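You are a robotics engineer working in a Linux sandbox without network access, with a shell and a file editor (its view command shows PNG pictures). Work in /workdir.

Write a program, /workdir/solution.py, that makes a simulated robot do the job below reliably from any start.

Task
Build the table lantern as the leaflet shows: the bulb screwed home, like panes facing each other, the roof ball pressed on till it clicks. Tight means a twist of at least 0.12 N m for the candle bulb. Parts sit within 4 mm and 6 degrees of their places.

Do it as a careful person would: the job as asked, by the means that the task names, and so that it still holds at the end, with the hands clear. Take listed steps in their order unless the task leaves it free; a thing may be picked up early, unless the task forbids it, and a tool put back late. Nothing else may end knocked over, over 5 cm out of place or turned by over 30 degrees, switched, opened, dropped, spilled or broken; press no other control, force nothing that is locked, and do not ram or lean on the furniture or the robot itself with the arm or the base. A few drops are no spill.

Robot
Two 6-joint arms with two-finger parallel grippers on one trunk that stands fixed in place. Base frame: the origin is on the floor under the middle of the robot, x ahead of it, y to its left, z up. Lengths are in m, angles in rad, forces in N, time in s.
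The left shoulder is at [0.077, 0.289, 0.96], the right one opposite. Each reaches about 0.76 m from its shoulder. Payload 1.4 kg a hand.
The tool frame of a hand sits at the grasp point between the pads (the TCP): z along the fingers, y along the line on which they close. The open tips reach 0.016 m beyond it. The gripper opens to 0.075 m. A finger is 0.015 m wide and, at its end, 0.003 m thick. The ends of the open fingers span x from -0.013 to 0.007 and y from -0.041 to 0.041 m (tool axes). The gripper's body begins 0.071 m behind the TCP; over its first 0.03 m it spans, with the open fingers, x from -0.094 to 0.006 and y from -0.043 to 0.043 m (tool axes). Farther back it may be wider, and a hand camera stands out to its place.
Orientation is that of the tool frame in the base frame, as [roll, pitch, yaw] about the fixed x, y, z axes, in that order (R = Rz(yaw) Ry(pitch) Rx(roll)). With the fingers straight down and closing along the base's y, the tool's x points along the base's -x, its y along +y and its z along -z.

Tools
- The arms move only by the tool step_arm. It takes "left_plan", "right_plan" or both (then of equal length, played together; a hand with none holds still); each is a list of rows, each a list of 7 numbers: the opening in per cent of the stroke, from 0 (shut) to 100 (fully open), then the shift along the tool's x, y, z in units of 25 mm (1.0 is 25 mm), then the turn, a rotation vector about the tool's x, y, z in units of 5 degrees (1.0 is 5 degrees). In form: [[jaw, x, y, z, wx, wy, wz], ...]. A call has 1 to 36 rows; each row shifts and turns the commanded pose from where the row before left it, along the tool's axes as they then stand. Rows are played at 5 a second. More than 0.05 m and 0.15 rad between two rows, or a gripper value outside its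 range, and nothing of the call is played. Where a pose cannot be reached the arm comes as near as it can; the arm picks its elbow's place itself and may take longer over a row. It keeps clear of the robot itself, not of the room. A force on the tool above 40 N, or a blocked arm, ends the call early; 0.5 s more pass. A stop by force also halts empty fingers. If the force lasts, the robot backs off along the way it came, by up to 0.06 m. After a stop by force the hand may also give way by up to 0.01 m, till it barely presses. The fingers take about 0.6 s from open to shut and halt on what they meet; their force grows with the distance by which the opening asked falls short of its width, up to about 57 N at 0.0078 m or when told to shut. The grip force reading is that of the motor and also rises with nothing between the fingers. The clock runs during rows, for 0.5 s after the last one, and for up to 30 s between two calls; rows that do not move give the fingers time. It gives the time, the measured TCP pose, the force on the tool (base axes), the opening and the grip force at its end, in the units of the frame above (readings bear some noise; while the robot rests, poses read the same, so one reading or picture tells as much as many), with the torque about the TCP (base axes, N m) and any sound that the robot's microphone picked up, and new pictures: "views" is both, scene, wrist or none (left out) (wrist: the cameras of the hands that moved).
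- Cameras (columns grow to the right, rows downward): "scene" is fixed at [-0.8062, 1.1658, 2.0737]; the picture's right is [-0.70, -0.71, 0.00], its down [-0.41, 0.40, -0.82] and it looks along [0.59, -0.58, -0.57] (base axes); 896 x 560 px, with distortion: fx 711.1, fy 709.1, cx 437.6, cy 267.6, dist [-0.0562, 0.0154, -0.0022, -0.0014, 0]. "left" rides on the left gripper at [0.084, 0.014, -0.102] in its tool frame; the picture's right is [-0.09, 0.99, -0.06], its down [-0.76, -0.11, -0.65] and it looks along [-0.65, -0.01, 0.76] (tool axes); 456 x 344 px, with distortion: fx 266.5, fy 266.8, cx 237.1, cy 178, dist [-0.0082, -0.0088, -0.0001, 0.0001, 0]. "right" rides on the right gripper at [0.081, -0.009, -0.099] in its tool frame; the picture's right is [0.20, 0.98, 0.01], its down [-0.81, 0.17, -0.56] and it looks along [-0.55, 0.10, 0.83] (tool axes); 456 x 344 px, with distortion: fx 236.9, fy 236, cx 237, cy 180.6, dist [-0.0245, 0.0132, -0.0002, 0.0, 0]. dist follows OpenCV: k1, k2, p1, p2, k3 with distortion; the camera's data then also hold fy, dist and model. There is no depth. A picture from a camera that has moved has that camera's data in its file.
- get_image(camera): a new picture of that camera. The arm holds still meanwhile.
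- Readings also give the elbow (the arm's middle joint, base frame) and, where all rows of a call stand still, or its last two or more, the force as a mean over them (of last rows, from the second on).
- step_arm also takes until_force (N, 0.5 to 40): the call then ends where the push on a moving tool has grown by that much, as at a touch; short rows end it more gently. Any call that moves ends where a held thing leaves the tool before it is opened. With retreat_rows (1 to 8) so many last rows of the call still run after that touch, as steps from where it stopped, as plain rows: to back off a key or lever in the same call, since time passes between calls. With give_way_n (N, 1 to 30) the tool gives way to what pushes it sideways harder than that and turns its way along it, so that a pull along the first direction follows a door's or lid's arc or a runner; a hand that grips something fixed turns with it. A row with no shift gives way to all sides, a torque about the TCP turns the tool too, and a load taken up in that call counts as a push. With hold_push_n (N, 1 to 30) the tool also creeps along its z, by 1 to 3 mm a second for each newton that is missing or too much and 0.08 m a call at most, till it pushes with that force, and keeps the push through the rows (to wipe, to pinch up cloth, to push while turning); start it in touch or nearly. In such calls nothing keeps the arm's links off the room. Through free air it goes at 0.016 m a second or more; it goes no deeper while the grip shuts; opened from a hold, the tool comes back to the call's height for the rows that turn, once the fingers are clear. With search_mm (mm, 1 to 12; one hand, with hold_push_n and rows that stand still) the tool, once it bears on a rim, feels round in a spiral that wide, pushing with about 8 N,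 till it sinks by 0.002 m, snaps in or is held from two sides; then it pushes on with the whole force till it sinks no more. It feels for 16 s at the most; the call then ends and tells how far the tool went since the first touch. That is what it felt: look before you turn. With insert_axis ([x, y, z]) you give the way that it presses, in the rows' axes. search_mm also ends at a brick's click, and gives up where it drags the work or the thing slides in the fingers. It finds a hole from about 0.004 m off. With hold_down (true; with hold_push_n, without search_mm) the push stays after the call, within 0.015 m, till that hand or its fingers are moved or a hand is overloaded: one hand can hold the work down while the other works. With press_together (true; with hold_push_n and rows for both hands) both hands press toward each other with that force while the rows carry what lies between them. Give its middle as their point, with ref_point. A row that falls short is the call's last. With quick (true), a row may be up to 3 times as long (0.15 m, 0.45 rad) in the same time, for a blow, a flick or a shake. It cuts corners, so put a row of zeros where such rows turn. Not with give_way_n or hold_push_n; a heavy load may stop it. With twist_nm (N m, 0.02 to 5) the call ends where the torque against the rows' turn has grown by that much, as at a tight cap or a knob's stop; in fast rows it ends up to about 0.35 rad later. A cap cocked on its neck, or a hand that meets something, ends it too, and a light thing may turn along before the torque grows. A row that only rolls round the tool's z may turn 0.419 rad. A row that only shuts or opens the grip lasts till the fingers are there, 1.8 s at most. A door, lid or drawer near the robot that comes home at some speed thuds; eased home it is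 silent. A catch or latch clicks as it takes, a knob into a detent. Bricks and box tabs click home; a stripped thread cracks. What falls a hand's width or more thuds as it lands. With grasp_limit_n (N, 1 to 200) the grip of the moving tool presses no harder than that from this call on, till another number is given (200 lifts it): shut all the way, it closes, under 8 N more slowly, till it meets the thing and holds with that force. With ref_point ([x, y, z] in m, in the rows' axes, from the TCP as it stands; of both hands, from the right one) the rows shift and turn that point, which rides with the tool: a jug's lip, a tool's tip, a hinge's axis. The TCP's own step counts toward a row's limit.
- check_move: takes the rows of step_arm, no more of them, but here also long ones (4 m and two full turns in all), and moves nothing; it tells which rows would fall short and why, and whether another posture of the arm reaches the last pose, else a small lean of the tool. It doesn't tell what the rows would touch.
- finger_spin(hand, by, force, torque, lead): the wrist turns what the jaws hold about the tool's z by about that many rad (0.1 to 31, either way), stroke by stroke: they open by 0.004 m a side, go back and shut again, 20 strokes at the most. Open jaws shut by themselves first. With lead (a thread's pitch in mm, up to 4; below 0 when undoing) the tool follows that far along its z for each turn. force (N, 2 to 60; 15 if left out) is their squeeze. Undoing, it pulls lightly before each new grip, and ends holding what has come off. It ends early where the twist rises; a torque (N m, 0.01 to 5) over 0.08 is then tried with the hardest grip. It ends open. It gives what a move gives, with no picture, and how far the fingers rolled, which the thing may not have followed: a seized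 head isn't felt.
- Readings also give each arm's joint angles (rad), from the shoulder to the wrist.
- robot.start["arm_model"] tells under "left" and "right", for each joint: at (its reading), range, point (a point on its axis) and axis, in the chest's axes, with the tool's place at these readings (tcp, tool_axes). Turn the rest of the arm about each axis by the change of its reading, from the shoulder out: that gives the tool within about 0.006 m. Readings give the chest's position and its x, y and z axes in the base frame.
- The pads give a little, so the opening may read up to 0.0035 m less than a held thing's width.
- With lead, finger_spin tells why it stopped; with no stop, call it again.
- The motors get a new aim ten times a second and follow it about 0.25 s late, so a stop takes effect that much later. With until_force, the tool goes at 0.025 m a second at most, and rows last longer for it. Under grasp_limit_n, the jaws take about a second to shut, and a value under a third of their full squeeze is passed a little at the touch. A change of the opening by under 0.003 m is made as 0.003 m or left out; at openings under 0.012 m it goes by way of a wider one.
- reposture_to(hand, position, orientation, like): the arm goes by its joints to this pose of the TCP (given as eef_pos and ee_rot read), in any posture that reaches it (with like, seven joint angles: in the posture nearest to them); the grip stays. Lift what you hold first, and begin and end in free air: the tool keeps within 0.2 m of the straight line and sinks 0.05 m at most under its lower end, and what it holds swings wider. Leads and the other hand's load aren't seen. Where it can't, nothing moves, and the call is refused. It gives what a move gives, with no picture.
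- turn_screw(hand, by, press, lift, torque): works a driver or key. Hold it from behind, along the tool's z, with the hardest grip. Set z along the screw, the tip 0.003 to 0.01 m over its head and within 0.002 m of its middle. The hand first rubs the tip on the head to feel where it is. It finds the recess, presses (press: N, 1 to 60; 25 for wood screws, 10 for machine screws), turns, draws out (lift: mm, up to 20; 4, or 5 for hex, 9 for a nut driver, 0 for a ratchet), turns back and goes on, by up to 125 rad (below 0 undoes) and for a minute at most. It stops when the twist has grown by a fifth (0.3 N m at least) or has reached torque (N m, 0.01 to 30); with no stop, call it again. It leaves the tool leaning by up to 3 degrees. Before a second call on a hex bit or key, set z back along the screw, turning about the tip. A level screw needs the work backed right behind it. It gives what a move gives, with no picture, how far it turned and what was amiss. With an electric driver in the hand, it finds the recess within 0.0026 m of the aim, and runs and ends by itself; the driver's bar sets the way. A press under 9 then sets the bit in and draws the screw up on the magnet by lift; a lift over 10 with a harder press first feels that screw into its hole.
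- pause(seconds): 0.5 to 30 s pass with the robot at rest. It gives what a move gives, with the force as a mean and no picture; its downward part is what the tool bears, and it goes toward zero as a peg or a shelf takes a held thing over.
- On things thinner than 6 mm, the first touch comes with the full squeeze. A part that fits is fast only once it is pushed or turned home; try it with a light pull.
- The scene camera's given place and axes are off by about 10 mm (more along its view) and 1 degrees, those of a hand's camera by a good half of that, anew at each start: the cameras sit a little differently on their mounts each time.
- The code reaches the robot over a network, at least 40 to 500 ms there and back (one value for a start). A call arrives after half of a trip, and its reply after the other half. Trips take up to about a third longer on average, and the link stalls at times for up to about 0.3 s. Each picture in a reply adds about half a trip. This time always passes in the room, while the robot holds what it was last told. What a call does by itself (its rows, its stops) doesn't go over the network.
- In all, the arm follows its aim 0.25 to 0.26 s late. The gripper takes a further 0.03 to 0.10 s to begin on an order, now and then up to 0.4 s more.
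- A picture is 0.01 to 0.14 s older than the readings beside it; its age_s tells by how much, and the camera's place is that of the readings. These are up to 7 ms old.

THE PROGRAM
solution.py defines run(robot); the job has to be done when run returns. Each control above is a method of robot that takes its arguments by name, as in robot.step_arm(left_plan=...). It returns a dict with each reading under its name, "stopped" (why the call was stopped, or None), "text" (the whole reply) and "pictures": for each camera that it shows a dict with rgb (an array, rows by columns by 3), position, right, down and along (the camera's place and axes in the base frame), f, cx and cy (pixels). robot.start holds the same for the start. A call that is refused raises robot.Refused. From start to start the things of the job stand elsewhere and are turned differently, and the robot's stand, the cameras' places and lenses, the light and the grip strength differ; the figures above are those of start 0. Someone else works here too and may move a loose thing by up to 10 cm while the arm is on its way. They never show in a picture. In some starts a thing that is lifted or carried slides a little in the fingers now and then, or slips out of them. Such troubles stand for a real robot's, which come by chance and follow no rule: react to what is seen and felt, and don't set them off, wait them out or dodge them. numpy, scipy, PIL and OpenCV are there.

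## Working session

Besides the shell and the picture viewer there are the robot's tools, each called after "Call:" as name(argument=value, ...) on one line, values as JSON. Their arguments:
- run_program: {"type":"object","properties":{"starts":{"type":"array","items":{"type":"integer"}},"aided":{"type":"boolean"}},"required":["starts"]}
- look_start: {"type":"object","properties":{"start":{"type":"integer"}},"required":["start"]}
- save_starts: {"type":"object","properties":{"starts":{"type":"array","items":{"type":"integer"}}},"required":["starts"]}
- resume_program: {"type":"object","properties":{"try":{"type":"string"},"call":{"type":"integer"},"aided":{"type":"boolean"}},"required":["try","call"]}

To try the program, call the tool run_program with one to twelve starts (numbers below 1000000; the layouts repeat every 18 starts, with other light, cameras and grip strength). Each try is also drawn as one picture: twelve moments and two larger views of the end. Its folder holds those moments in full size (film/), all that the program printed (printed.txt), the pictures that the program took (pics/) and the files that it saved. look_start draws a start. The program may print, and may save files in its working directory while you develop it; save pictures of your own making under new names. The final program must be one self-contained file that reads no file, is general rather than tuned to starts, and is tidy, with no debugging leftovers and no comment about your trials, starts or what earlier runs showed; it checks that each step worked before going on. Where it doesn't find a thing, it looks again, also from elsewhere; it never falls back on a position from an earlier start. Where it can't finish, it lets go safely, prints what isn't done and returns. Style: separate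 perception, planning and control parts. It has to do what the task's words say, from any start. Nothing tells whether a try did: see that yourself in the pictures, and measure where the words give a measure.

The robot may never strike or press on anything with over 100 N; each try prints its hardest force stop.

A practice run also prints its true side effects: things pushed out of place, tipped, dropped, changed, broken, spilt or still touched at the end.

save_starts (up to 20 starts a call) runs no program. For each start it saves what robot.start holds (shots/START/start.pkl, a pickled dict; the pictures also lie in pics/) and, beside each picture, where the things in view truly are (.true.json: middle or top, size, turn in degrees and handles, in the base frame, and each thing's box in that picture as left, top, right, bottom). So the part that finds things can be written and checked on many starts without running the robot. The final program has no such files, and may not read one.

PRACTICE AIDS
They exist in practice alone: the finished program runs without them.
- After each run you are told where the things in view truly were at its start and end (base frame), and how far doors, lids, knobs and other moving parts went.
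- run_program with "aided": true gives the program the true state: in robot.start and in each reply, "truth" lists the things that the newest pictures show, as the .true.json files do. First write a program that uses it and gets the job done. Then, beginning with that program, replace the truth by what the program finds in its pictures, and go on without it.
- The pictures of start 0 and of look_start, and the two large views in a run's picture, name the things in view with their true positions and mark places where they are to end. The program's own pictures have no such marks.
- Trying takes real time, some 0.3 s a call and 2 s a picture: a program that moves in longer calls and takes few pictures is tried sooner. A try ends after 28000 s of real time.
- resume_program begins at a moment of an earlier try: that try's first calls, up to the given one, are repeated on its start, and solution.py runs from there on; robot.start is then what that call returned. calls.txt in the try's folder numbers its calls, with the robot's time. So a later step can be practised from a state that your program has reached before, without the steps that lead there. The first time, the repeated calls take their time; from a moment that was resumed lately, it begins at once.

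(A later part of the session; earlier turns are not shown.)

```bash
cd /workdir && for f in build.py hooks.py job0.py s1.py mock.py show.py lib.py; do echo "#### $f"; cat dev/$f; done
```

```text
#### build.py
"""python dev/build.py [exp.py [checkpoint]] -> solution.py"""
import sys,glob,base64,zlib,pickle
s=''.join(open(f).read() for f in sorted(glob.glob('/workdir/src/*.py')))
if len(sys.argv)>1:
    ck=None
    if len(sys.argv)>2:
        b=open(sys.argv[2],'rb').read();ck=base64.b64encode(zlib.compress(b)).decode();print('resume at call',pickle.loads(b)['call'])
    s+=open('/workdir/dev/hooks.py').read()+'\nCK=%r\n'%ck+''.join(open(f).read() for f in sys.argv[1].split(','))
compile(s,'solution.py','exec');open('/workdir/solution.py','w').write(s);print(len(s.splitlines()),'lines')
#### hooks.py


# ---- DEV HOOKS
import pickle,time,base64,zlib,traceback,json
np.set_printoptions(precision=2,suppress=True,linewidth=190)
REC=[];CALLS=[0];T00=time.time()
def say(*a):
    with open('log.txt','a') as f: print('[%d]'%CALLS[0],*a,file=f)
def dump_world(w):
    B=w.bodies
    return dict(scale=w.scale,cov=w.covariance.copy(),ground=w.ground,readings=w.readings,
        bodies=[{k:(B.index(v) if k=='parent' and v else v) for k,v in b.__dict__.items() if k!='shape'} for b in B],
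        arms={s:dict(errors=a.errors.copy(),joints=a.joints,levers=a.levers,width=a.width) for s,a in w.arms.items()})
def load_world(start,d):
    w=World(start);n=len(w.bodies)
    w.bodies+=[Body(b['kind'],None,None,None) for b in d['bodies'][n:]]
    for b,e in zip(w.bodies,d['bodies']):
        b.__dict__.update(e);b.parent=None if e['parent'] is None else w.bodies[e['parent']]
    w.scale,w.covariance,w.ground,w.readings,w.cache=d['scale'],d['cov'].astype(float),d['ground'],d['readings'],{}
    for s,a in w.arms.items(): a.__dict__.update({k:np.copy(v) if k!='width' else v for k,v in d['arms'][s].items()})
    return w
def slim(start):
    s={k:v for k,v in start.items() if k not in('pictures','truth')}
    s['pictures']={c:{k:v for k,v in p.items() if k!='rgb'} for c,p in start['pictures'].items()};return s
class Spy:
    def __init__(s,robot): s._r=robot;s.start=robot.start;s.Refused=robot.Refused;s.world=None
    def __getattr__(s,name):
        def f(**k):
            r=getattr(s._r,name)(**k);CALLS[0]+=1
            side=k.get('hand') or k.get('camera') or ('left' if 'left_plan' in k else 'right')
            if name!='check_move':
                extra=[l for l in r['text'].split('\n') if l and not l.startswith(('left_','right_','chest','t:','truth')) and 'allow a turn' not in l]
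                if name!='get_image': say('   .',name,side[0],len(k.get(side+'_plan',[])),{a:(np.round(b,2).tolist() if not isinstance(b,(str,bool)) else b) for a,b in k.items() if 'plan' not in a and a!='hand'} or '','t%.0f'%r['t'],np.round(np.array(r[side+'_eef_pos'])*1e3,1),r[side+'_ft_force'],r[side+'_wrist_torque'],'w%.1f'%(r[side+'_gripper_width']*1e3),r[side+'_grip_force'],*extra)
                if name!='get_image':
                    with open('moves.pkl','ab') as o: pickle.dump((CALLS[0],name,k,{a:b for a,b in r.items() if a not in('pictures','truth')},dict(s.drive.aims)),o)
                if r.get('pictures'):
                    d=dump_world(s.world);s.truth=r.get('truth')
                    with open('rec.pkl','ab') as o: pickle.dump((CALLS[0],r,d),o)
            return r
        return f
def checkpoint(name,job):
    d=job.drive
    pickle.dump(dict(call=CALLS[0],start=job.first,world=dump_world(job.world),drive=dict(aims=dict(d.aims),drift=dict(d.drift),jaws=dict(d.jaws))),open('ck_%s.pkl'%name,'wb'));say('CHECKPOINT',name)
def make_job(robot,ck=None):
    spy=Spy(robot)
    if ck:
        c=pickle.loads(zlib.decompress(base64.b64decode(ck)));spy.start=c['start'];job=Job(spy);CALLS[0]=c['call']
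        job.world.__dict__.update(load_world(c['start'],c['world']).__dict__);job.drive.__dict__.update(c['drive']);job.first=c['start']
    else:
        job=Job(spy);job.first=slim(robot.start)
    spy.world=job.world;spy.drive=job.drive
    with open('rec.pkl','wb') as o: pickle.dump((CALLS[0],job.first if ck else robot.start,dump_world(job.world)),o)
    return job
def vec(p): return np.round(to_vector(p)/np.repeat([MM,DEG],3),1)
#### job0.py
class Job:
    def __init__(self,robot):
        self.world=World(robot.start);self.drive=Drive(robot,self.world);self.robot=robot
    def look(self,side,focus=()):
        w=self.world;p=self.drive.picture(side)
        rest=[b for b in w.bodies if b.in_kit and not set(b.chain())&set(focus) and b.kind not in('bulb','ball')]
        m=w.try_fit(p,rest)
        for b in focus: m.update(w.try_fit(p,w.family(b),0.3))
        say('look',side,' '.join('%s %.2f/%d'%(b.kind,*v) for b,v in m.items()));return p
    def survey(self):
        w,d=self.world,self.drive;P=[];T={}
        for p in d.take(self.robot.start): w.try_fit(p,w.arms[p.side].fingers)
        w.ground=np.array([(0.2,-0.4),(0.7,-0.4),(0.7,0.4),(0.2,0.4)])
        for s,g in (('left',1),('right',-1)):
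            d.jaws[s]=0
            for x,y,z,h,t in ((0.34,0.12,0.98,-25,0),(0.45,0.2,0.97,-80,0),(0.3,0.0,0.96,0,0),(0.33,0.3,1.0,-50,0)):
                d.travel(s,shift(x,g*y,z)@attitude(g*h*DEG,t*DEG)) if w.arms[s].room(d.posture(s,shift(x,g*y,z)@attitude(g*h*DEG,t*DEG)))>0.04 else say('skip')
                P.append(d.picture(s));w.try_fit(P[-1],w.arms[s].fingers)
                for t in self.robot.truth+self.robot.start['truth']:
                    if 'size' in t: T[(t['name'],*np.round(t['centre'][:2],2))]=t
        def of(n): return sorted([t for t in T.values() if t['name']==n],key=lambda t:t['centre'][0])
        def flat(t): return shift(*t['centre'][:2])@turn('z',t['yaw']*DEG)
        def refit(bs,least=0.6):
            for p in P:
                w.take_readings(p.readings);w.try_fit(p,bs,least)
        pl=w.add('plinth',w.table,flat(of('lantern plinth')[0]),spread(15,0,0,2));refit([pl]);off=pl.local@invert(flat(of('lantern plinth')[0]));off=shift(*(pl.local-flat(of('lantern plinth')[0]))[:3,3]);self.off=off;say('offset',vec(off))
        c=np.array([t['centre'][:2] for t in of('grooved post')]);yaw=np.arctan2(*(c[-1]-c[0])[::-1])
        r1=w.add('post rack',w.table,off@shift(*c.mean(0))@turn('z',yaw),spread(3,0,0,1))
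        r2=w.add('pane rack',w.table,off@shift(*np.mean([t['centre'][:2] for t in of('lantern pane')],0))@turn('z',yaw),spread(4,0,0,1))
        for x,t in zip(POST_SLOTS,of('grooved post')): w.add('post',r1,shift(x,0,6)@turn('z',np.round((t['yaw']*DEG-yaw)/QUARTER)*QUARTER),spread(.4,.3,.3,1))
        for x in PANE_SLOTS: w.add('pane',r2,shift(x,0,5)@turn('z',-QUARTER),np.array([.5*MM,.7*MM,.3*MM,3*DEG,.1*DEG,.5*DEG]))
        w.add('bulb',r1,shift(BULB_SLOT,0,8),spread(1,.5,4,0))
        w.add('frame',w.table,off@flat(of('top frame')[0]),spread(3,0,0,1));w.add('roof',w.table,off@flat(of('copper roof')[0]),spread(3,0,0,1))
        self.ball=of('roof ball')[0]
        refit([b for b in w.bodies if b.in_kit and b.kind not in('pane','bulb')],0.5)
        for b in w.all('pane'): refit([b],0.4)
        w0=World(self.robot.start);n=len(w0.covariance)
        w.covariance[:]=0;w.covariance[:n,:n]=w0.covariance
        for b in w.bodies:
            if b.in_kit: w.forget(b.slots,spread(5,0,0,1) if b.parent is w.table else spread(.4,.3,1,1))
        for p in d.take(self.robot.start)[:0]+P:
            w.take_readings(p.readings);w.try_fit(p,w.arms[p.side].fingers);say(np.round(pooled(w.try_fit(p,[b for b in w.bodies if b.in_kit and b.kind!='bulb']).values()),2))
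        say('scale',w.scale*1e3,[a.errors[0]/DEG for a in w.arms.values()])
    def park(self,side):
        a=self.world.arms[side];self.drive.travel(side,a.kinematics.forward(np.array([-0.35,0.0,1.6,1.25,1.57,0])))
    def pick(self,body,plan,lift,force=200):
        w,d,side,g=self.world,self.drive,plan.side,plan.grasp;arm=w.arms[side]
        say('PICK',body.kind,side,plan.cost,vec(g.pose),'tilt',(np.pi-lean_of(w.pose(body)@g.pose))/DEG)
        d.jaws[side]=g.width+0.016
        d.travel(side,standoff(w.pose(body)@g.pose,g.depth));self.look(side,[body])
        d.glide(side,w.pose(body)@g.pose);self.look(side,[body])
        for i in range(3):
            e=vec(invert(w.pose(body)@g.pose)@d.tool(side));say('grasp err',e)
            if norm(e[:3])<1.2: break
            d.glide(side,w.pose(body)@g.pose)
        say('width',d.set_jaws(side,0,force)*1e3,g.width*1e3)
        w.hand_over(body,arm.hand);w.loosen(body,spread(1,1,1.5,1.5),g.pose[:3,3])
        d.glide(side,shift(z=lift)@d.tool(side),0.04);self.look(side,[body]);say('in hand',vec(body.local@g.pose))
    def hover(self,side,body,goal,tol=0.6,n=4,eyes=()):
        w,d=self.world,self.drive
        for i in range(n):
            d.glide(side,goal()@invert(body.local),0.03)
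            for s in (side,)+tuple(eyes): self.look(s,[body])
            e=vec(invert(goal())@w.pose(body));say('hover err',e,'lead',d.lead(side)*1e3)
            if abs(e[:2]).max()<tol: break
    def release(self,side,body,parent,depth=0.02):
        w,d=self.world,self.drive
        d.send(side,np.linspace(d.aims[side],w.arms[side].joints+d.drift[side],4)[1:]);w.hand_over(body,parent);d.set_jaws(side,w.arms[side].width+0.012);w.loosen(body,spread(1,1,1,1))
        d.glide(side,standoff(d.tool(side),depth));self.look(side,[body]);say('released',vec(w.metric(body.local) if parent.in_kit else body.local))
    def shove(self,body,goals):
        w,d=self.world,self.drive;plan=plan_transfer(w,body,goals);side=plan.side;goal=goals[plan.goal]
        self.pick(body,plan,0.025);d.travel(side,shift(z=0.025)@goal@invert(body.local));w.loosen(body,spread(1,1,1,1));self.look(side,[body]);say('in hand',vec(body.local@plan.grasp.pose))
        d.glide(side,shift(z=-0.002)@goal@invert(body.local),0.025);say('down',vec(invert(goal)@w.pose(body)))
        self.release(side,body,w.table);p=body.local;w.put(body,w.table,shift(*p[:2,3])@turn('z',yaw_of(p)),spread(2,0,0,2));self.look(side,[body]);self.park(side)
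    def watch(self,side,points,**k):
        w,d=self.world,self.drive;d.jaws[side]=0
        for i in range(3):
            T=plan_view(w,side,points,unlike=[w.pose(w.arms[other_side(side)].camera)[:3,3]],**k);say('view',vec(T))
            try: return d.travel(side,T)
            except Setback as e: say(e);k['near']*=1.25
    def truth(self,name):
        say('TRUTH',[(t['centre'],t.get('yaw'),t.get('tilt'),t.get('foot_top_z')) for t in self.robot.truth if name in t['name']])
def run(robot):
    job=make_job(robot,CK)
    try: experiment(job,job.world,job.drive)
    except Exception: say(traceback.format_exc())
def post_seat(k): return shift(*CORNERS[k]*POST_SPAN,POST_SEAT)@turn('z',k*QUARTER)
def thread(job,side,b,mouth,eyes,focus=(),sink=0.006,tries=10,tip=np.eye(4)):
    w,d=job.world,job.drive;arm=w.arms[side]
    def way(spin,heights,extra=0):
        return np.array([arm.reading_for(d.posture(side,mouth()@shift(z=h+extra)@from_vector(np.r_[0,0,0,spin*h/0.012])@invert(b.local))) for h in heights])
    spins=np.array(grid(*[[-0.04,-0.02,0,0.02,0.04]]*3)).T
    spin=max(spins,key=lambda s:min(np.nan_to_num(abs(np.diff(way(s,[0.012,0]),axis=0))/d.LAG).min(),4.5)-10*norm(s))
    move=np.diff(way(spin,[0.012,0]),axis=0)[0];lead=np.sign(move)*d.LAG+d.drift[side];say('spin',spin,move*1e3)
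    def stroke(bottom,extra):
        aims=way(spin,np.arange(0.012,bottom-1e-4,-0.002),extra)+lead
        d.send(side,np.r_[np.linspace(d.aims[side],aims[0],5)[1:],aims,aims[-1:]])
    for i in range(tries):
        stroke(0,0.006)
        for s in eyes: job.look(s,list(focus)+[b])
        say('dry',vec(invert(mouth()@shift(z=0.006))@w.pose(b)))
        lead+=(way(spin,[0],0.006)[0]-arm.joints)*max(0.8/(i+1),0.35)
        stroke(-sink,0);e=vec(invert(mouth())@w.pose(b));say('TRY',i,e)
        if e[2]<-sink*550: return True
    raise Setback('no entry')
def lower(job,side,b,goal,speed=0.04):
    job.drive.glide(side,goal@invert(b.local),speed);say('lowered',vec(invert(goal)@job.world.pose(b)))
def pane_seat(k,flip=0): return turn('z',k*QUARTER)@shift(0,POST_SPAN,PLINTH_TOP)@turn('z',flip*np.pi)
def press(job,side,point,forces):
    w,d=job.world,job.drive;arm=w.arms[side];q=arm.joints.copy();T=d.tool(side)
    per=-arm.kinematics.jacobian(arm.true_joints(),point)[2]/d.STIFFNESS
    for f in forces:
        a=q+d.drift[side]+per*f
        ok=d.send(side,np.r_[np.linspace(d.aims[side],a,9)[1:],[a]*3]);say('PRESS',f,d.reply.get(side+'_mean force'),d.reply[side+'_wrist_torque'],vec(shift(*-point)@d.tool(side)@invert(T)@shift(*point)))
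        if not ok: break
#### s1.py
def experiment(job,w,d):
    w.ground=np.array([(0.2,-0.45),(0.62,-0.45),(0.62,0.45),(0.2,0.45)])
    job.park('right')
    for s,g in (('left',1),('right',-1)):
        d.jaws[s]=0.004
        for x,y,z,h,t in ((0.3,0.14,0.99,-25,0),(0.3,0.02,0.97,0,0),(0.4,0.07,0.98,-50,10),(0.47,0.12,0.98,-10,22),(0.44,0.22,0.97,-85,0),(0.42,0.3,0.99,0,8),(0.3,0.3,1.0,-40,0)):
            try: d.travel(s,shift(x,g*y,z)@attitude(g*h*DEG,t*DEG));d.picture(s)
            except Setback as e: say(e,x,y)
        job.park(s)
    checkpoint('views',job)
#### mock.py
"""dry run of solution.py (built with a checkpoint) on an ideal kinematic robot with blank pictures"""
import os,sys,pickle;os.environ['OPENBLAS_NUM_THREADS']='1'
os.makedirs('/tmp/mock',exist_ok=True);os.chdir('/tmp/mock');os.system('rm -f /tmp/mock/*')
exec(compile(open('/workdir/solution.py').read(),'/workdir/solution.py','exec'))
class Mock:
    Refused=RuntimeError
    def __init__(s):
        c=pickle.loads(zlib.decompress(base64.b64decode(CK)));s.start=c['start'];s.k={h:Kinematics(s.start['arm_model'][h],np.round(s.start['chest position'],3)) for h in SIDES}
        s.T={h:s.k[h].forward(c['drive']['aims'][h]) for h in SIDES};s.w=dict(c['drive']['jaws']);s.t=0
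    def reply(s):
        r=dict(stopped=None,text='',t=s.t,pictures={},truth=[])
        for h in SIDES:
            q=s.k[h].inverse(s.T[h]);r.update({h+'_joint angles':np.insert(q,2,0),h+'_eef_pos':s.T[h][:3,3],h+'_gripper_width':s.w[h],h+'_ft_force':[0,0,0],h+'_wrist_torque':[0,0,0],h+'_grip_force':0})
        return r
    def step_arm(s,**k):
        for h in SIDES:
            for row in k.get(h+'_plan',[]):
                v=np.array(row[1:])*np.repeat([.025,5*DEG],3);assert norm(v[:3])<=.05 and norm(v[3:])<=.15 or norm(v[:5])<1e-9,row
                s.T[h]=s.T[h]@from_vector(v);s.w[h]=row[0]*.00075;s.t+=.2
        s.t+=1;return s.reply()
    def get_image(s,camera): return dict(pictures={camera:dict(s.start['pictures'][camera],rgb=np.zeros((344,456,3),np.uint8))},text='',truth=[])
    def __getattr__(s,n): return lambda **k:s.reply()
run(Mock());L=open('log.txt').read();print(L[L.index('Traceback'):] if 'Traceback' in L else 'mock ok: '+L[-200:])
#### show.py
"""python dev/show.py run cols scale call[:cx,cy,w,h]...  (world after the picture)"""
from lib import *
exec(open('/workdir/dev/hooks.py').read())
def records(run):
    R=[]
    with open(glob.glob(f'/workdir/runs/{run}*')[0]+'/rec.pkl' if not os.path.exists(f'/workdir/runs/{run}') else f'/workdir/runs/{run}/rec.pkl','rb') as f:
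        while True:
            try: R.append(pickle.load(f))
            except Exception: return R
def at(R,call):
    i=[r[0] for r in R].index(call,1);w=load_world(R[0][1],R[i][2]);s=[s for s in SIDES if s in R[i][1]['pictures']][0]
    return w,Picture(s,R[i][1]['pictures'][s],w.readings),R[i][1]
if __name__=='__main__':
    R=records(sys.argv[1]);ims=[]
    for a in sys.argv[4:]:
        c,*rest=a.split(':');raw=c[-1]=='r';w,p,r=at(R,int(c.rstrip('r')))
        crop=[float(x) for x in rest[0].split(',')] if rest else None
        if crop: crop=[456-crop[0],344-crop[1],crop[2],crop[2]*344/456]
        ims.append(draw(w,p,912/crop[2] if crop else 2,bodies=[w.table] if raw else None,crop=crop))
    mont(ims,'/workdir/dev/a.png',int(sys.argv[2]),float(sys.argv[3]),rot=False)
#### lib.py
import glob,sys,os,pickle,time
os.environ.setdefault('OPENBLAS_NUM_THREADS','1')
sys.path.insert(0,'/workdir/dev')
for f in sorted(glob.glob('/workdir/src/*.py')): exec(compile(open(f).read(),f,'exec'))
from mont import mont
np.set_printoptions(precision=2,suppress=True,linewidth=170)
def draw(w,pic,z=2,bodies=None,crop=None):
    im=cv2.resize((255*(pic.rgb/255)**0.7).astype(np.uint8),None,fx=z,fy=z,interpolation=cv2.INTER_CUBIC)
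    m=w.marks(pic,bodies or w.bodies)
    if m:
        for p in w.predict(pic,m)[0]: cv2.circle(im,tuple(int(x) for x in np.round(((p+0.5)*z-0.5)*8)),5,(0,255,255),-1,cv2.LINE_AA,3)
    if crop is not None: im=cv2.getRectSubPix(im,(int(crop[2]*z),int(crop[3]*z)),(crop[0]*z,crop[1]*z))
    return im[::-1,::-1].copy()
def pics_of(w,replies):
    return [Picture(s,r['pictures'][s],{h:a.read(r) for h,a in w.arms.items()}) for r in replies for s in SIDES if s in r.get('pictures',{})]
```

Call:
run_program(starts=[0,1,2,3,4,5,6,7,8,9,10,11], aided=true)

```text
start 0: the program ran to its end; ended at 86 s after 31 calls; force stops 0; side effects: none; picture: runs/025_start0/film.png
truly, at the start (base frame, m): lantern plinth middle [0.515, 0.046, 0.767], turned -87.0 degrees; grooved post middle [0.29, 0.185, 0.814], turned -82.0 degrees; grooved post middle [0.335, 0.191, 0.814], turned 8.0 degrees; grooved post middle [0.381, 0.198, 0.814], turned -172.0 degrees; grooved post middle [0.426, 0.205, 0.814], turned -82.0 degrees; lantern pane middle [0.414, -0.176, 0.799], turned -82.0 degrees; lantern pane middle [0.459, -0.169, 0.799], turned -82.0 degrees; lantern pane middle [0.499, -0.163, 0.799], turned -82.0 degrees; lantern pane middle [0.533, -0.158, 0.799], turned -82.0 degrees; top frame middle [0.337, -0.049, 0.745], turned -75.0 degrees; copper roof middle [0.332, -0.208, 0.768], turned -73.0 degrees; roof ball middle [0.544, -0.073, 0.748], turned -45.0 degrees; brass foot cup middle [0.466, -0.509, 0.745], turned -66.0 degrees; glazed ball middle [0.481, -0.382, 0.761], turned -35.0 degrees; black neck sleeve middle [0.447, -0.311, 0.746], turned -115.0 degrees; brass-footed lampholder middle [0.582, -0.503, 0.76], turned 94.0 degrees
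truly, at the end (base frame, m): lantern plinth middle [0.515, 0.046, 0.767], turned -87.0 degrees; grooved post middle [0.29, 0.185, 0.814], turned -82.0 degrees; grooved post middle [0.335, 0.191, 0.814], turned 8.0 degrees; grooved post middle [0.381, 0.198, 0.814], turned -172.0 degrees; grooved post middle [0.426, 0.205, 0.814], turned -82.0 degrees; lantern pane middle [0.414, -0.176, 0.799], turned -82.0 degrees; lantern pane middle [0.459, -0.169, 0.799], turned -82.0 degrees; lantern pane middle [0.499, -0.163, 0.799], turned -82.0 degrees; lantern pane middle [0.533, -0.158, 0.799], turned -82.0 degrees; top frame middle [0.337, -0.049, 0.745], turned -75.0 degrees; copper roof middle [0.332, -0.208, 0.768], turned -73.0 degrees; candle bulb middle [0.23, 0.176, 0.788], turned 98.0 degrees; glazed ball middle [0.481, -0.382, 0.761], turned -35.0 degrees; black neck sleeve middle [0.447, -0.311, 0.746], turned -115.0 degrees; brass foot cup middle [0.466, -0.509, 0.745], turned -66.0 degrees; brass-footed lampholder middle [0.582, -0.503, 0.76], turned 94.0 degrees
truly, parts that move: white spares box lid flap turns from 90 (shut) to 0 (open) degrees: 0 at the start, 0 to 0 on the way, 0 at the end

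start 1: the program ran to its end; ended at 81 s after 31 calls; force stops 0; side effects: none; picture: runs/025_start1/film.png
truly, at the start (base frame, m): lantern plinth middle [0.52, -0.116, 0.767], turned -148.0 degrees; grooved post middle [0.343, 0.103, 0.817], turned -97.0 degrees; grooved post middle [0.391, 0.097, 0.817], turned -7.0 degrees; grooved post middle [0.44, 0.091, 0.817], turned 173.0 degrees; grooved post middle [0.488, 0.084, 0.817], turned -97.0 degrees; lantern pane middle [0.369, -0.279, 0.801], turned -97.0 degrees; lantern pane middle [0.412, -0.284, 0.801], turned -97.0 degrees; lantern pane middle [0.454, -0.289, 0.801], turned -97.0 degrees; lantern pane middle [0.497, -0.295, 0.801], turned -97.0 degrees; top frame middle [0.297, -0.044, 0.743], turned -98.0 degrees; copper roof middle [0.279, -0.253, 0.768], turned -103.0 degrees; candle bulb middle [0.279, 0.111, 0.789], turned 83.0 degrees; roof ball middle [0.428, 0.198, 0.746], turned 178.0 degrees; black neck sleeve middle [0.396, -0.49, 0.743], turned -100.0 degrees; leaflet middle [0.764, -0.154, 0.869], turned -100.0 degrees
truly, at the end (base frame, m): lantern plinth middle [0.52, -0.116, 0.767], turned -148.0 degrees; grooved post middle [0.343, 0.103, 0.817], turned -97.0 degrees; grooved post middle [0.391, 0.097, 0.817], turned -7.0 degrees; grooved post middle [0.488, 0.084, 0.817], turned -97.0 degrees; lantern pane middle [0.369, -0.279, 0.801], turned -97.0 degrees; lantern pane middle [0.412, -0.284, 0.801], turned -97.0 degrees; lantern pane middle [0.454, -0.289, 0.801], turned -97.0 degrees; lantern pane middle [0.497, -0.295, 0.801], turned -97.0 degrees; top frame middle [0.297, -0.044, 0.743], turned -98.0 degrees; copper roof middle [0.279, -0.253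, 0.768], turned -103.0 degrees; candle bulb middle [0.279, 0.111, 0.789], turned 83.0 degrees; roof ball middle [0.428, 0.198, 0.746], turned 178.0 degrees; black neck sleeve middle [0.396, -0.49, 0.743], turned -100.0 degrees; glazed ball middle [0.42, -0.554, 0.758], turned -121.0 degrees; brass foot cup middle [0.33, -0.611, 0.743], turned -59.0 degrees; brass-footed lampholder middle [0.421, -0.653, 0.757], turned 42.0 degrees
truly, parts that move: white spares box right lid wing turns from 90 (shut) to 0 (open) degrees: 0 at the start, 0 to 0 on the way, 0 at the end

start 2: the program ran to its end; ended at 86 s after 31 calls; force stops 0; side effects: none; picture: runs/025_start2/film.png
truly, at the start (base frame, m): lantern plinth middle [0.577, -0.071, 0.763], turned -132.0 degrees; grooved post middle [0.429, 0.093, 0.812], turned -97.0 degrees; grooved post middle [0.477, 0.087, 0.812], turned -7.0 degrees; grooved post middle [0.524, 0.081, 0.812], turned 173.0 degrees; grooved post middle [0.572, 0.075, 0.812], turned -97.0 degrees; lantern pane middle [0.575, -0.303, 0.796], turned -97.0 degrees; lantern pane middle [0.498, -0.294, 0.796], turned -97.0 degrees; lantern pane middle [0.539, -0.299, 0.796], turned -97.0 degrees; lantern pane middle [0.45, -0.288, 0.796], turned -97.0 degrees; top frame middle [0.363, -0.071, 0.739], turned -93.0 degrees; copper roof middle [0.359, -0.271, 0.764], turned -101.0 degrees; candle bulb middle [0.367, 0.101, 0.785], turned 83.0 degrees; roof ball middle [0.487, 0.206, 0.743], turned -121.0 degrees; black neck sleeve middle [0.542, -0.439, 0.74], turned -139.0 degrees
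truly, at the end (base frame, m): lantern plinth middle [0.577, -0.071, 0.763], turned -132.0 degrees; grooved post middle [0.429, 0.093, 0.812], turned -97.0 degrees; grooved post middle [0.477, 0.087, 0.812], turned -7.0 degrees; grooved post middle [0.572, 0.075, 0.812], turned -97.0 degrees; lantern pane middle [0.575, -0.303, 0.796], turned -97.0 degrees; lantern pane middle [0.498, -0.294, 0.796], turned -97.0 degrees; lantern pane middle [0.539, -0.299, 0.796], turned -97.0 degrees; lantern pane middle [0.45, -0.288, 0.796], turned -97.0 degrees; top frame middle [0.363, -0.071, 0.739], turned -93.0 degrees; copper roof middle [0.359, -0.271, 0.764], turned -101.0 degrees; candle bulb middle [0.367, 0.101, 0.785], turned 83.0 degrees; roof ball middle [0.487, 0.206, 0.743], turned -121.0 degrees; glazed ball middle [0.468, -0.505, 0.756], turned -125.0 degrees; black neck sleeve middle [0.542, -0.439, 0.74], turned -139.0 degrees; brass foot cup middle [0.424, -0.619, 0.738], turned -129.0 degrees; linen shade middle [0.634, -0.523, 0.779], turned -40.0 degrees

start 3: the program ran to its end; ended at 87 s after 32 calls; force stops 0; side effects: none; picture: runs/025_start3/film.png
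truly, at the start (base frame, m): lantern plinth middle [0.54, -0.011, 0.77], turned 98.0 degrees; grooved post middle [0.355, 0.121, 0.823], turned -90.0 degrees; grooved post middle [0.406, 0.121, 0.823], turned 0.0 degrees; grooved post middle [0.458, 0.121, 0.823], turned 180.0 degrees; grooved post middle [0.509, 0.12, 0.823], turned -90.0 degrees; lantern pane middle [0.418, -0.254, 0.806], turned -90.0 degrees; lantern pane middle [0.515, -0.255, 0.806], turned -90.0 degrees; lantern pane middle [0.47, -0.254, 0.806], turned -90.0 degrees; lantern pane middle [0.554, -0.255, 0.806], turned -90.0 degrees; top frame middle [0.328, -0.032, 0.745], turned -93.0 degrees; copper roof middle [0.315, -0.223, 0.771], turned -87.0 degrees; candle bulb middle [0.287, 0.122, 0.794], turned 90.0 degrees; roof ball middle [0.396, 0.2, 0.749], turned 112.0 degrees; glazed ball middle [0.445, -0.468, 0.761], turned -97.0 degrees; black neck sleeve middle [0.43, -0.385, 0.745], turned -50.0 degrees; brass foot cup middle [0.489, -0.601, 0.744], turned -53.0 degrees
truly, at the end (base frame, m): lantern plinth middle [0.54, -0.011, 0.77], turned 98.0 degrees; grooved post middle [0.355, 0.121, 0.823], turned -90.0 degrees; grooved post middle [0.406, 0.121, 0.823], turned 0.0 degrees; grooved post middle [0.458, 0.121, 0.823], turned 180.0 degrees; grooved post middle [0.509, 0.12, 0.823], turned -90.0 degrees; lantern pane middle [0.418, -0.254, 0.806], turned -90.0 degrees; lantern pane middle [0.515, -0.255, 0.806], turned -90.0 degrees; lantern pane middle [0.47, -0.254, 0.806], turned -90.0 degrees; lantern pane middle [0.554, -0.255, 0.806], turned -90.0 degrees; top frame middle [0.328, -0.032, 0.745], turned -93.0 degrees; copper roof middle [0.315, -0.223, 0.771],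 turned -87.0 degrees; candle bulb middle [0.287, 0.122, 0.794], turned 90.0 degrees; roof ball middle [0.396, 0.2, 0.749], turned 112.0 degrees; glazed ball middle [0.445, -0.468, 0.761], turned -97.0 degrees; black neck sleeve middle [0.43, -0.385, 0.745], turned -50.0 degrees; brass foot cup middle [0.489, -0.601, 0.744], turned -53.0 degrees
truly, parts that move: white spares box right lid wing turns from 90 (shut) to 0 (open) degrees: 0 at the start, 0 to 0 on the way, 0 at the end

start 4: the program ran to its end; ended at 82 s after 31 calls; force stops 0; side effects: none; picture: runs/025_start4/film.png
truly, at the start (base frame, m): lantern plinth middle [0.528, 0.042, 0.769], turned -56.0 degrees; grooved post middle [0.329, 0.145, 0.819], turned -85.0 degrees; grooved post middle [0.378, 0.15, 0.819], turned 5.0 degrees; grooved post middle [0.428, 0.155, 0.819], turned -175.0 degrees; grooved post middle [0.477, 0.159, 0.819], turned -85.0 degrees; lantern pane middle [0.481, -0.217, 0.803], turned 95.0 degrees; lantern pane middle [0.524, -0.213, 0.803], turned -85.0 degrees; lantern pane middle [0.431, -0.222, 0.803], turned 95.0 degrees; lantern pane middle [0.561, -0.209, 0.803], turned -85.0 degrees; top frame middle [0.306, 0.013, 0.744], turned -87.0 degrees; copper roof middle [0.325, -0.171, 0.77], turned -93.0 degrees; candle bulb middle [0.264, 0.139, 0.791], turned 95.0 degrees; roof ball middle [0.614, -0.252, 0.748], turned -112.0 degrees; glazed ball middle [0.463, -0.466, 0.761], turned -120.0 degrees; black neck sleeve middle [0.452, -0.339, 0.745], turned -106.0 degrees; brass foot cup middle [0.482, -0.578, 0.743], turned -78.0 degrees
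truly, at the end (base frame, m): lantern plinth middle [0.528, 0.042, 0.769], turned -56.0 degrees; grooved post middle [0.329, 0.145, 0.819], turned -85.0 degrees; grooved post middle [0.378, 0.15, 0.819], turned 5.0 degrees; grooved post middle [0.428, 0.155, 0.819], turned -175.0 degrees; grooved post middle [0.477, 0.159, 0.819], turned -85.0 degrees; lantern pane middle [0.481, -0.217, 0.803], turned 95.0 degrees; lantern pane middle [0.524, -0.213, 0.803], turned -85.0 degrees; lantern pane middle [0.431, -0.222, 0.803], turned 95.0 degrees; lantern pane middle [0.561, -0.209, 0.803], turned -85.0 degrees; top frame middle [0.306, 0.013, 0.744], turned -87.0 degrees; copper roof middle [0.325, -0.171, 0.77], turned -93.0 degrees; candle bulb middle [0.264, 0.139, 0.791], turned 95.0 degrees; roof ball middle [0.614, -0.252, 0.748], turned -112.0 degrees; glazed ball middle [0.463, -0.466, 0.761], turned -120.0 degrees; black neck sleeve middle [0.452, -0.339, 0.745], turned -106.0 degrees; brass foot cup middle [0.482, -0.578, 0.743], turned -78.0 degrees
truly, parts that move: white spares box right lid wing turns from 90 (shut) to 0 (open) degrees: 0 at the start, 0 to 0 on the way, 0 at the end; white spares box lid flap turns from 90 (shut) to 0 (open) degrees: 0 at the start, 0 to 0 on the way, 0 at the end

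start 5: the program ran to its end; ended at 82 s after 31 calls; force stops 0; side effects: none; picture: runs/025_start5/film.png
truly, at the start (base frame, m): lantern plinth middle [0.459, -0.104, 0.774], turned -99.0 degrees; grooved post middle [0.349, 0.066, 0.819], turned -101.0 degrees; grooved post middle [0.393, 0.058, 0.819], turned -11.0 degrees; grooved post middle [0.437, 0.049, 0.819], turned 169.0 degrees; grooved post middle [0.481, 0.04, 0.819], turned -101.0 degrees; lantern pane middle [0.344, -0.315, 0.805], turned -101.0 degrees; lantern pane middle [0.459, -0.338, 0.805], turned 79.0 degrees; lantern pane middle [0.388, -0.324, 0.805], turned -101.0 degrees; lantern pane middle [0.426, -0.331, 0.805], turned 79.0 degrees; top frame middle [0.272, -0.063, 0.752], turned -103.0 degrees; copper roof middle [0.236, -0.284, 0.775], turned -111.0 degrees; candle bulb middle [0.292, 0.078, 0.794], turned 79.0 degrees; roof ball middle [0.564, -0.161, 0.755], turned 45.0 degrees; black neck sleeve middle [0.317, -0.496, 0.753], turned -130.0 degrees; glazed ball middle [0.378, -0.53, 0.767], turned -149.0 degrees; bulb packet middle [0.642, 0.354, 0.764], turned -63.0 degrees
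truly, at the end (base frame, m): lantern plinth middle [0.459, -0.104, 0.774], turned -99.0 degrees; grooved post middle [0.349, 0.066, 0.819], turned -101.0 degrees; grooved post middle [0.393, 0.058, 0.819], turned -11.0 degrees; grooved post middle [0.437, 0.049, 0.819], turned 169.0 degrees; grooved post middle [0.481, 0.04, 0.819], turned -101.0 degrees; lantern pane middle [0.344, -0.315, 0.805], turned -101.0 degrees; lantern pane middle [0.459, -0.338, 0.805], turned 79.0 degrees; lantern pane middle [0.388, -0.324, 0.805], turned -101.0 degrees; lantern pane middle [0.426, -0.331, 0.805], turned 79.0 degrees; top frame middle [0.272, -0.063, 0.752], turned -103.0 degrees; copper roof middle [0.236, -0.284, 0.775], turned -111.0 degrees; candle bulb middle [0.292, 0.078, 0.794], turned 79.0 degrees; roof ball middle [0.564, -0.161, 0.755], turned 45.0 degrees; black neck sleeve middle [0.317, -0.496, 0.753], turned -130.0 degrees; glazed ball middle [0.378, -0.53, 0.767], turned -149.0 degrees; brass-footed lampholder middle [0.379, -0.632, 0.767], turned 70.0 degrees
truly, parts that move: white spares box right lid wing turns from 90 (shut) to 0 (open) degrees: 0 at the start, 0 to 0 on the way, 0 at the end

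start 6: the program ran to its end; ended at 85 s after 31 calls; force stops 0; side effects: none; picture: runs/025_start6/film.png
truly, at the start (base frame, m): lantern plinth middle [0.549, 0.097, 0.763], turned -77.0 degrees; grooved post middle [0.33, 0.203, 0.813], turned -81.0 degrees; grooved post middle [0.379, 0.21, 0.813], turned 9.0 degrees; grooved post middle [0.428, 0.217, 0.813], turned -171.0 degrees; grooved post middle [0.477, 0.225, 0.813], turned -81.0 degrees; lantern pane middle [0.58, -0.139, 0.797], turned -81.0 degrees; lantern pane middle [0.544, -0.144, 0.797], turned -81.0 degrees; lantern pane middle [0.501, -0.151, 0.797], turned -81.0 degrees; lantern pane middle [0.452, -0.158, 0.797], turned -81.0 degrees; top frame middle [0.348, 0.087, 0.738], turned -73.0 degrees; copper roof middle [0.319, -0.153, 0.764], turned 94.0 degrees; candle bulb middle [0.266, 0.193, 0.785], turned 99.0 degrees; roof ball middle [0.617, -0.038, 0.742], turned 37.0 degrees; glazed ball middle [0.488, -0.416, 0.755], turned -126.0 degrees; brass foot cup middle [0.534, -0.514, 0.738], turned -83.0 degrees; black neck sleeve middle [0.526, -0.282, 0.739], turned -27.0 degrees
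truly, at the end (base frame, m): lantern plinth middle [0.549, 0.097, 0.763], turned -77.0 degrees; grooved post middle [0.33, 0.203, 0.813], turned -81.0 degrees; grooved post middle [0.379, 0.21, 0.813], turned 9.0 degrees; grooved post middle [0.428, 0.217, 0.813], turned -171.0 degrees; grooved post middle [0.477, 0.225, 0.813], turned -81.0 degrees; lantern pane middle [0.58, -0.139, 0.797], turned -81.0 degrees; lantern pane middle [0.544, -0.144, 0.797], turned -81.0 degrees; lantern pane middle [0.501, -0.151, 0.797], turned -81.0 degrees; lantern pane middle [0.452, -0.158, 0.797], turned -81.0 degrees; top frame middle [0.348, 0.087, 0.738], turned -73.0 degrees; copper roof middle [0.319, -0.153, 0.764], turned 94.0 degrees; candle bulb middle [0.266, 0.193, 0.785], turned 99.0 degrees; roof ball middle [0.617, -0.038, 0.742], turned 37.0 degrees; glazed ball middle [0.488, -0.416, 0.755], turned -126.0 degrees; black neck sleeve middle [0.526, -0.282, 0.739], turned -27.0 degrees; brass foot cup middle [0.534, -0.514, 0.738], turned -83.0 degrees

start 7: the program ran to its end; ended at 85 s after 31 calls; force stops 0; side effects: none; picture: runs/025_start7/film.png
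truly, at the start (base frame, m): lantern plinth middle [0.501, 0.028, 0.777], turned -73.0 degrees; grooved post middle [0.344, 0.148, 0.826], turned -87.0 degrees; grooved post middle [0.392, 0.15, 0.826], turned 3.0 degrees; grooved post middle [0.439, 0.153, 0.826], turned -177.0 degrees; grooved post middle [0.486, 0.155, 0.826], turned -87.0 degrees; lantern pane middle [0.43, -0.223, 0.81], turned -87.0 degrees; lantern pane middle [0.555, -0.217, 0.81], turned 93.0 degrees; lantern pane middle [0.478, -0.221, 0.81], turned -87.0 degrees; lantern pane middle [0.519, -0.219, 0.81], turned 93.0 degrees; top frame middle [0.313, 0.017, 0.754], turned -87.0 degrees; copper roof middle [0.324, -0.209, 0.778], turned 176.0 degrees; candle bulb middle [0.282, 0.145, 0.799], turned 93.0 degrees; roof ball middle [0.557, -0.136, 0.757], turned -12.0 degrees; glazed ball middle [0.447, -0.493, 0.769], turned -88.0 degrees; brass foot cup middle [0.459, -0.575, 0.753], turned -70.0 degrees; black neck sleeve middle [0.489, -0.331, 0.755], turned -122.0 degrees
truly, at the end (base frame, m): lantern plinth middle [0.501, 0.028, 0.777], turned -73.0 degrees; grooved post middle [0.344, 0.148, 0.826], turned -87.0 degrees; grooved post middle [0.392, 0.15, 0.826], turned 3.0 degrees; grooved post middle [0.439, 0.153, 0.826], turned -177.0 degrees; grooved post middle [0.486, 0.155, 0.826], turned -87.0 degrees; lantern pane middle [0.43, -0.223, 0.81], turned -87.0 degrees; lantern pane middle [0.555, -0.217, 0.81], turned 93.0 degrees; lantern pane middle [0.478, -0.221, 0.81], turned -87.0 degrees; lantern pane middle [0.519, -0.219, 0.81], turned 93.0 degrees; top frame middle [0.313, 0.017, 0.754], turned -87.0 degrees; copper roof middle [0.324, -0.209, 0.778], turned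 176.0 degrees; candle bulb middle [0.282, 0.145, 0.799], turned 93.0 degrees; roof ball middle [0.557, -0.136, 0.757], turned -12.0 degrees; glazed ball middle [0.447, -0.493, 0.769], turned -88.0 degrees; black neck sleeve middle [0.489, -0.331, 0.755], turned -122.0 degrees; brass foot cup middle [0.459, -0.575, 0.753], turned -70.0 degrees
truly, parts that move: white spares box right lid wing turns from 90 (shut) to 0 (open) degrees: 0 at the start, 0 to 0 on the way, 0 at the end

start 8: the program ran to its end; ended at 80 s after 31 calls; force stops 0; side effects: none; picture: runs/025_start8/film.png
truly, at the start (base frame, m): lantern plinth middle [0.507, -0.243, 0.77], turned -54.0 degrees; grooved post middle [0.32, -0.135, 0.82], turned -76.0 degrees; grooved post middle [0.367, -0.123, 0.82], turned 14.0 degrees; grooved post middle [0.415, -0.112, 0.82], turned -166.0 degrees; grooved post middle [0.462, -0.1, 0.82], turned -76.0 degrees; lantern pane middle [0.474, -0.483, 0.804], turned -76.0 degrees; lantern pane middle [0.562, -0.462, 0.804], turned -76.0 degrees; lantern pane middle [0.521, -0.472, 0.804], turned -76.0 degrees; lantern pane middle [0.598, -0.453, 0.804], turned -76.0 degrees; top frame middle [0.326, -0.275, 0.746], turned -73.0 degrees; copper roof middle [0.347, -0.457, 0.771], turned 15.0 degrees; candle bulb middle [0.258, -0.15, 0.792], turned 104.0 degrees; roof ball middle [0.628, -0.172, 0.749], turned 40.0 degrees; bulb packet middle [0.492, 0.266, 0.758], turned 28.0 degrees; black neck sleeve middle [0.573, -0.594, 0.747], turned -109.0 degrees
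truly, at the end (base frame, m): lantern plinth middle [0.507, -0.243, 0.77], turned -54.0 degrees; grooved post middle [0.32, -0.135, 0.82], turned -76.0 degrees; grooved post middle [0.367, -0.123, 0.82], turned 14.0 degrees; grooved post middle [0.415, -0.112, 0.82], turned -166.0 degrees; grooved post middle [0.462, -0.1, 0.82], turned -76.0 degrees; lantern pane middle [0.474, -0.483, 0.804], turned -76.0 degrees; lantern pane middle [0.562, -0.462, 0.804], turned -76.0 degrees; lantern pane middle [0.521, -0.472, 0.804], turned -76.0 degrees; lantern pane middle [0.598, -0.453, 0.804], turned -76.0 degrees; top frame middle [0.326, -0.275, 0.746], turned -73.0 degrees; copper roof middle [0.347, -0.457, 0.771], turned 15.0 degrees; candle bulb middle [0.258, -0.15, 0.792], turned 104.0 degrees; roof ball middle [0.628, -0.172, 0.749], turned 40.0 degrees; white spares box right lid wing middle [0.342, 0.43, 0.741], turned to 0.0 degrees (shut 90.0, open 0.0); white spares box right back ear middle [0.311, 0.513, 0.741], turned to 0.0 degrees (shut 90.0, open 0.0); white spares box lid middle [0.457, 0.46, 0.741], turned to 0.0 degrees (shut 90.0, open 0.0)
truly, parts that move: white spares box right lid wing turns from 90 (shut) to 0 (open) degrees: 0 at the start, 0 to 0 on the way, 0 at the end; white spares box lid flap turns from 90 (shut) to 0 (open) degrees: 0 at the start, 0 to 0 on the way, 0 at the end; white spares box right back ear turns from 90 (shut) to 0 (open) degrees: 0 at the start, 0 to 0 on the way, 0 at the end; white spares box lid turns from 90 (shut) to 0 (open) degrees: 0 at the start, 0 to 0 on the way, 0 at the end

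start 9: the program ran to its end; ended at 93 s after 32 calls; force stops 0; side effects: none; picture: runs/025_start9/film.png
truly, at the start (base frame, m): lantern plinth middle [0.577, -0.008, 0.767], turned -122.0 degrees; grooved post middle [0.548, 0.227, 0.819], turned -137.0 degrees; grooved post middle [0.583, 0.19, 0.819], turned -47.0 degrees; grooved post middle [0.618, 0.153, 0.819], turned 133.0 degrees; grooved post middle [0.653, 0.116, 0.819], turned -137.0 degrees; lantern pane middle [0.322, -0.079, 0.802], turned -137.0 degrees; lantern pane middle [0.383, -0.144, 0.802], turned -137.0 degrees; lantern pane middle [0.352, -0.111, 0.802], turned -137.0 degrees; lantern pane middle [0.414, -0.176, 0.802], turned -137.0 degrees; top frame middle [0.46, 0.161, 0.742], turned -132.0 degrees; copper roof middle [0.249, -0.008, 0.768], turned -143.0 degrees; candle bulb middle [0.502, 0.276, 0.79], turned 43.0 degrees; roof ball middle [0.49, -0.154, 0.745], turned -129.0 degrees; black neck sleeve middle [0.254, -0.283, 0.742], turned -145.0 degrees; glazed ball middle [0.202, -0.32, 0.758], turned -161.0 degrees; linen shade middle [0.349, -0.425, 0.78], turned 176.0 degrees
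truly, at the end (base frame, m): lantern plinth middle [0.577, -0.008, 0.767], turned -122.0 degrees; grooved post middle [0.548, 0.227, 0.819], turned -137.0 degrees; grooved post middle [0.583, 0.19, 0.819], turned -47.0 degrees; grooved post middle [0.618, 0.153, 0.819], turned 133.0 degrees; grooved post middle [0.653, 0.116, 0.819], turned -137.0 degrees; lantern pane middle [0.322, -0.079, 0.802], turned -137.0 degrees; lantern pane middle [0.383, -0.144, 0.802], turned -137.0 degrees; lantern pane middle [0.352, -0.111, 0.802], turned -137.0 degrees; lantern pane middle [0.414, -0.176, 0.802], turned -137.0 degrees; top frame middle [0.46, 0.161, 0.742], turned -132.0 degrees; copper roof middle [0.249, -0.008, 0.768], turned -143.0 degrees; candle bulb middle [0.502, 0.276, 0.79], turned 43.0 degrees; roof ball middle [0.49, -0.154, 0.745], turned -129.0 degrees; linen shade middle [0.349, -0.425, 0.78], turned 176.0 degrees; brass-footed lampholder middle [0.199, -0.409, 0.755], turned -9.0 degrees; glazed ball middle [0.202, -0.32, 0.758], turned -161.0 degrees

start 10: the program ran to its end; ended at 90 s after 31 calls; force stops 0; side effects: none; picture: runs/025_start10/film.png
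truly, at the start (base frame, m): lantern plinth middle [0.566, -0.036, 0.759], turned -17.0 degrees; grooved post middle [0.561, 0.203, 0.806], turned -136.0 degrees; grooved post middle [0.593, 0.17, 0.806], turned -46.0 degrees; grooved post middle [0.626, 0.137, 0.806], turned 134.0 degrees; grooved post middle [0.658, 0.104, 0.806], turned -136.0 degrees; lantern pane middle [0.402, -0.17, 0.791], turned 44.0 degrees; lantern pane middle [0.373, -0.141, 0.791], turned -136.0 degrees; lantern pane middle [0.426, -0.195, 0.791], turned 44.0 degrees; lantern pane middle [0.341, -0.108, 0.791], turned -136.0 degrees; top frame middle [0.468, 0.127, 0.736], turned -40.0 degrees; copper roof middle [0.254, -0.03, 0.76], turned -137.0 degrees; candle bulb middle [0.518, 0.247, 0.78], turned 44.0 degrees; roof ball middle [0.49, -0.354, 0.74], turned -105.0 degrees; black neck sleeve middle [0.321, -0.273, 0.737], turned -170.0 degrees; glazed ball middle [0.168, -0.292, 0.751], turned -83.0 degrees; linen shade middle [0.348, -0.394, 0.776], turned -176.0 degrees
truly, at the end (base frame, m): lantern plinth middle [0.566, -0.036, 0.759], turned -17.0 degrees; grooved post middle [0.561, 0.203, 0.806], turned -136.0 degrees; grooved post middle [0.593, 0.17, 0.806], turned -46.0 degrees; grooved post middle [0.626, 0.137, 0.806], turned 134.0 degrees; grooved post middle [0.658, 0.104, 0.806], turned -136.0 degrees; lantern pane middle [0.402, -0.17, 0.791], turned 44.0 degrees; lantern pane middle [0.373, -0.141, 0.791], turned -136.0 degrees; lantern pane middle [0.426, -0.195, 0.791], turned 44.0 degrees; lantern pane middle [0.341, -0.108, 0.791], turned -136.0 degrees; top frame middle [0.468, 0.127, 0.736], turned -40.0 degrees; copper roof middle [0.254, -0.03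, 0.76], turned -137.0 degrees; candle bulb middle [0.518, 0.247, 0.78], turned 44.0 degrees; roof ball middle [0.49, -0.354, 0.74], turned -105.0 degrees; linen shade middle [0.348, -0.394, 0.776], turned -176.0 degrees; brass-footed lampholder middle [0.233, -0.422, 0.753], turned 45.0 degrees; black neck sleeve middle [0.321, -0.273, 0.737], turned -170.0 degrees

start 11: the program ran to its end; ended at 85 s after 31 calls; force stops 0; side effects: none; picture: runs/025_start11/film.png
truly, at the start (base frame, m): lantern plinth middle [0.581, -0.163, 0.777], turned 148.0 degrees; grooved post middle [0.451, 0.058, 0.823], turned -101.0 degrees; grooved post middle [0.496, 0.049, 0.823], turned -11.0 degrees; grooved post middle [0.541, 0.04, 0.823], turned 169.0 degrees; grooved post middle [0.585, 0.032, 0.823], turned -101.0 degrees; lantern pane middle [0.493, -0.332, 0.808], turned 79.0 degrees; lantern pane middle [0.532, -0.34, 0.808], turned -101.0 degrees; lantern pane middle [0.449, -0.324, 0.808], turned 79.0 degrees; lantern pane middle [0.566, -0.346, 0.808], turned -101.0 degrees; top frame middle [0.405, -0.094, 0.755], turned 171.0 degrees; copper roof middle [0.354, -0.304, 0.778], turned -102.0 degrees; candle bulb middle [0.393, 0.069, 0.798], turned 79.0 degrees; roof ball middle [0.391, 0.14, 0.758], turned -101.0 degrees; glazed ball middle [0.4, -0.542, 0.769], turned -56.0 degrees; brass foot cup middle [0.381, -0.705, 0.754], turned -120.0 degrees; black neck sleeve middle [0.491, -0.473, 0.755], turned -139.0 degrees
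truly, at the end (base frame, m): lantern plinth middle [0.581, -0.163, 0.777], turned 148.0 degrees; grooved post middle [0.451, 0.058, 0.823], turned -101.0 degrees; grooved post middle [0.496, 0.049, 0.823], turned -11.0 degrees; grooved post middle [0.541, 0.04, 0.823], turned 169.0 degrees; grooved post middle [0.585, 0.032, 0.823], turned -101.0 degrees; lantern pane middle [0.493, -0.332, 0.808], turned 79.0 degrees; lantern pane middle [0.532, -0.34, 0.808], turned -101.0 degrees; lantern pane middle [0.449, -0.324, 0.808], turned 79.0 degrees; lantern pane middle [0.566, -0.346, 0.808], turned -101.0 degrees; top frame middle [0.405, -0.094, 0.755], turned 171.0 degrees; copper roof middle [0.354, -0.304, 0.778], turned -102.0 degrees; candle bulb middle [0.393, 0.069, 0.798], turned 79.0 degrees; roof ball middle [0.391, 0.14, 0.758], turned -101.0 degrees; glazed ball middle [0.4, -0.542, 0.769], turned -56.0 degrees; black neck sleeve middle [0.491, -0.473, 0.755], turned -139.0 degrees; linen shade middle [0.598, -0.586, 0.794], turned -135.0 degrees
```

```bash
cd /workdir; ls runs | tail -13
```

```text
024_start0
025_start0
025_start1
025_start10
025_start11
025_start2
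025_start3
025_start4
025_start5
025_start6
025_start7
025_start8
025_start9
```

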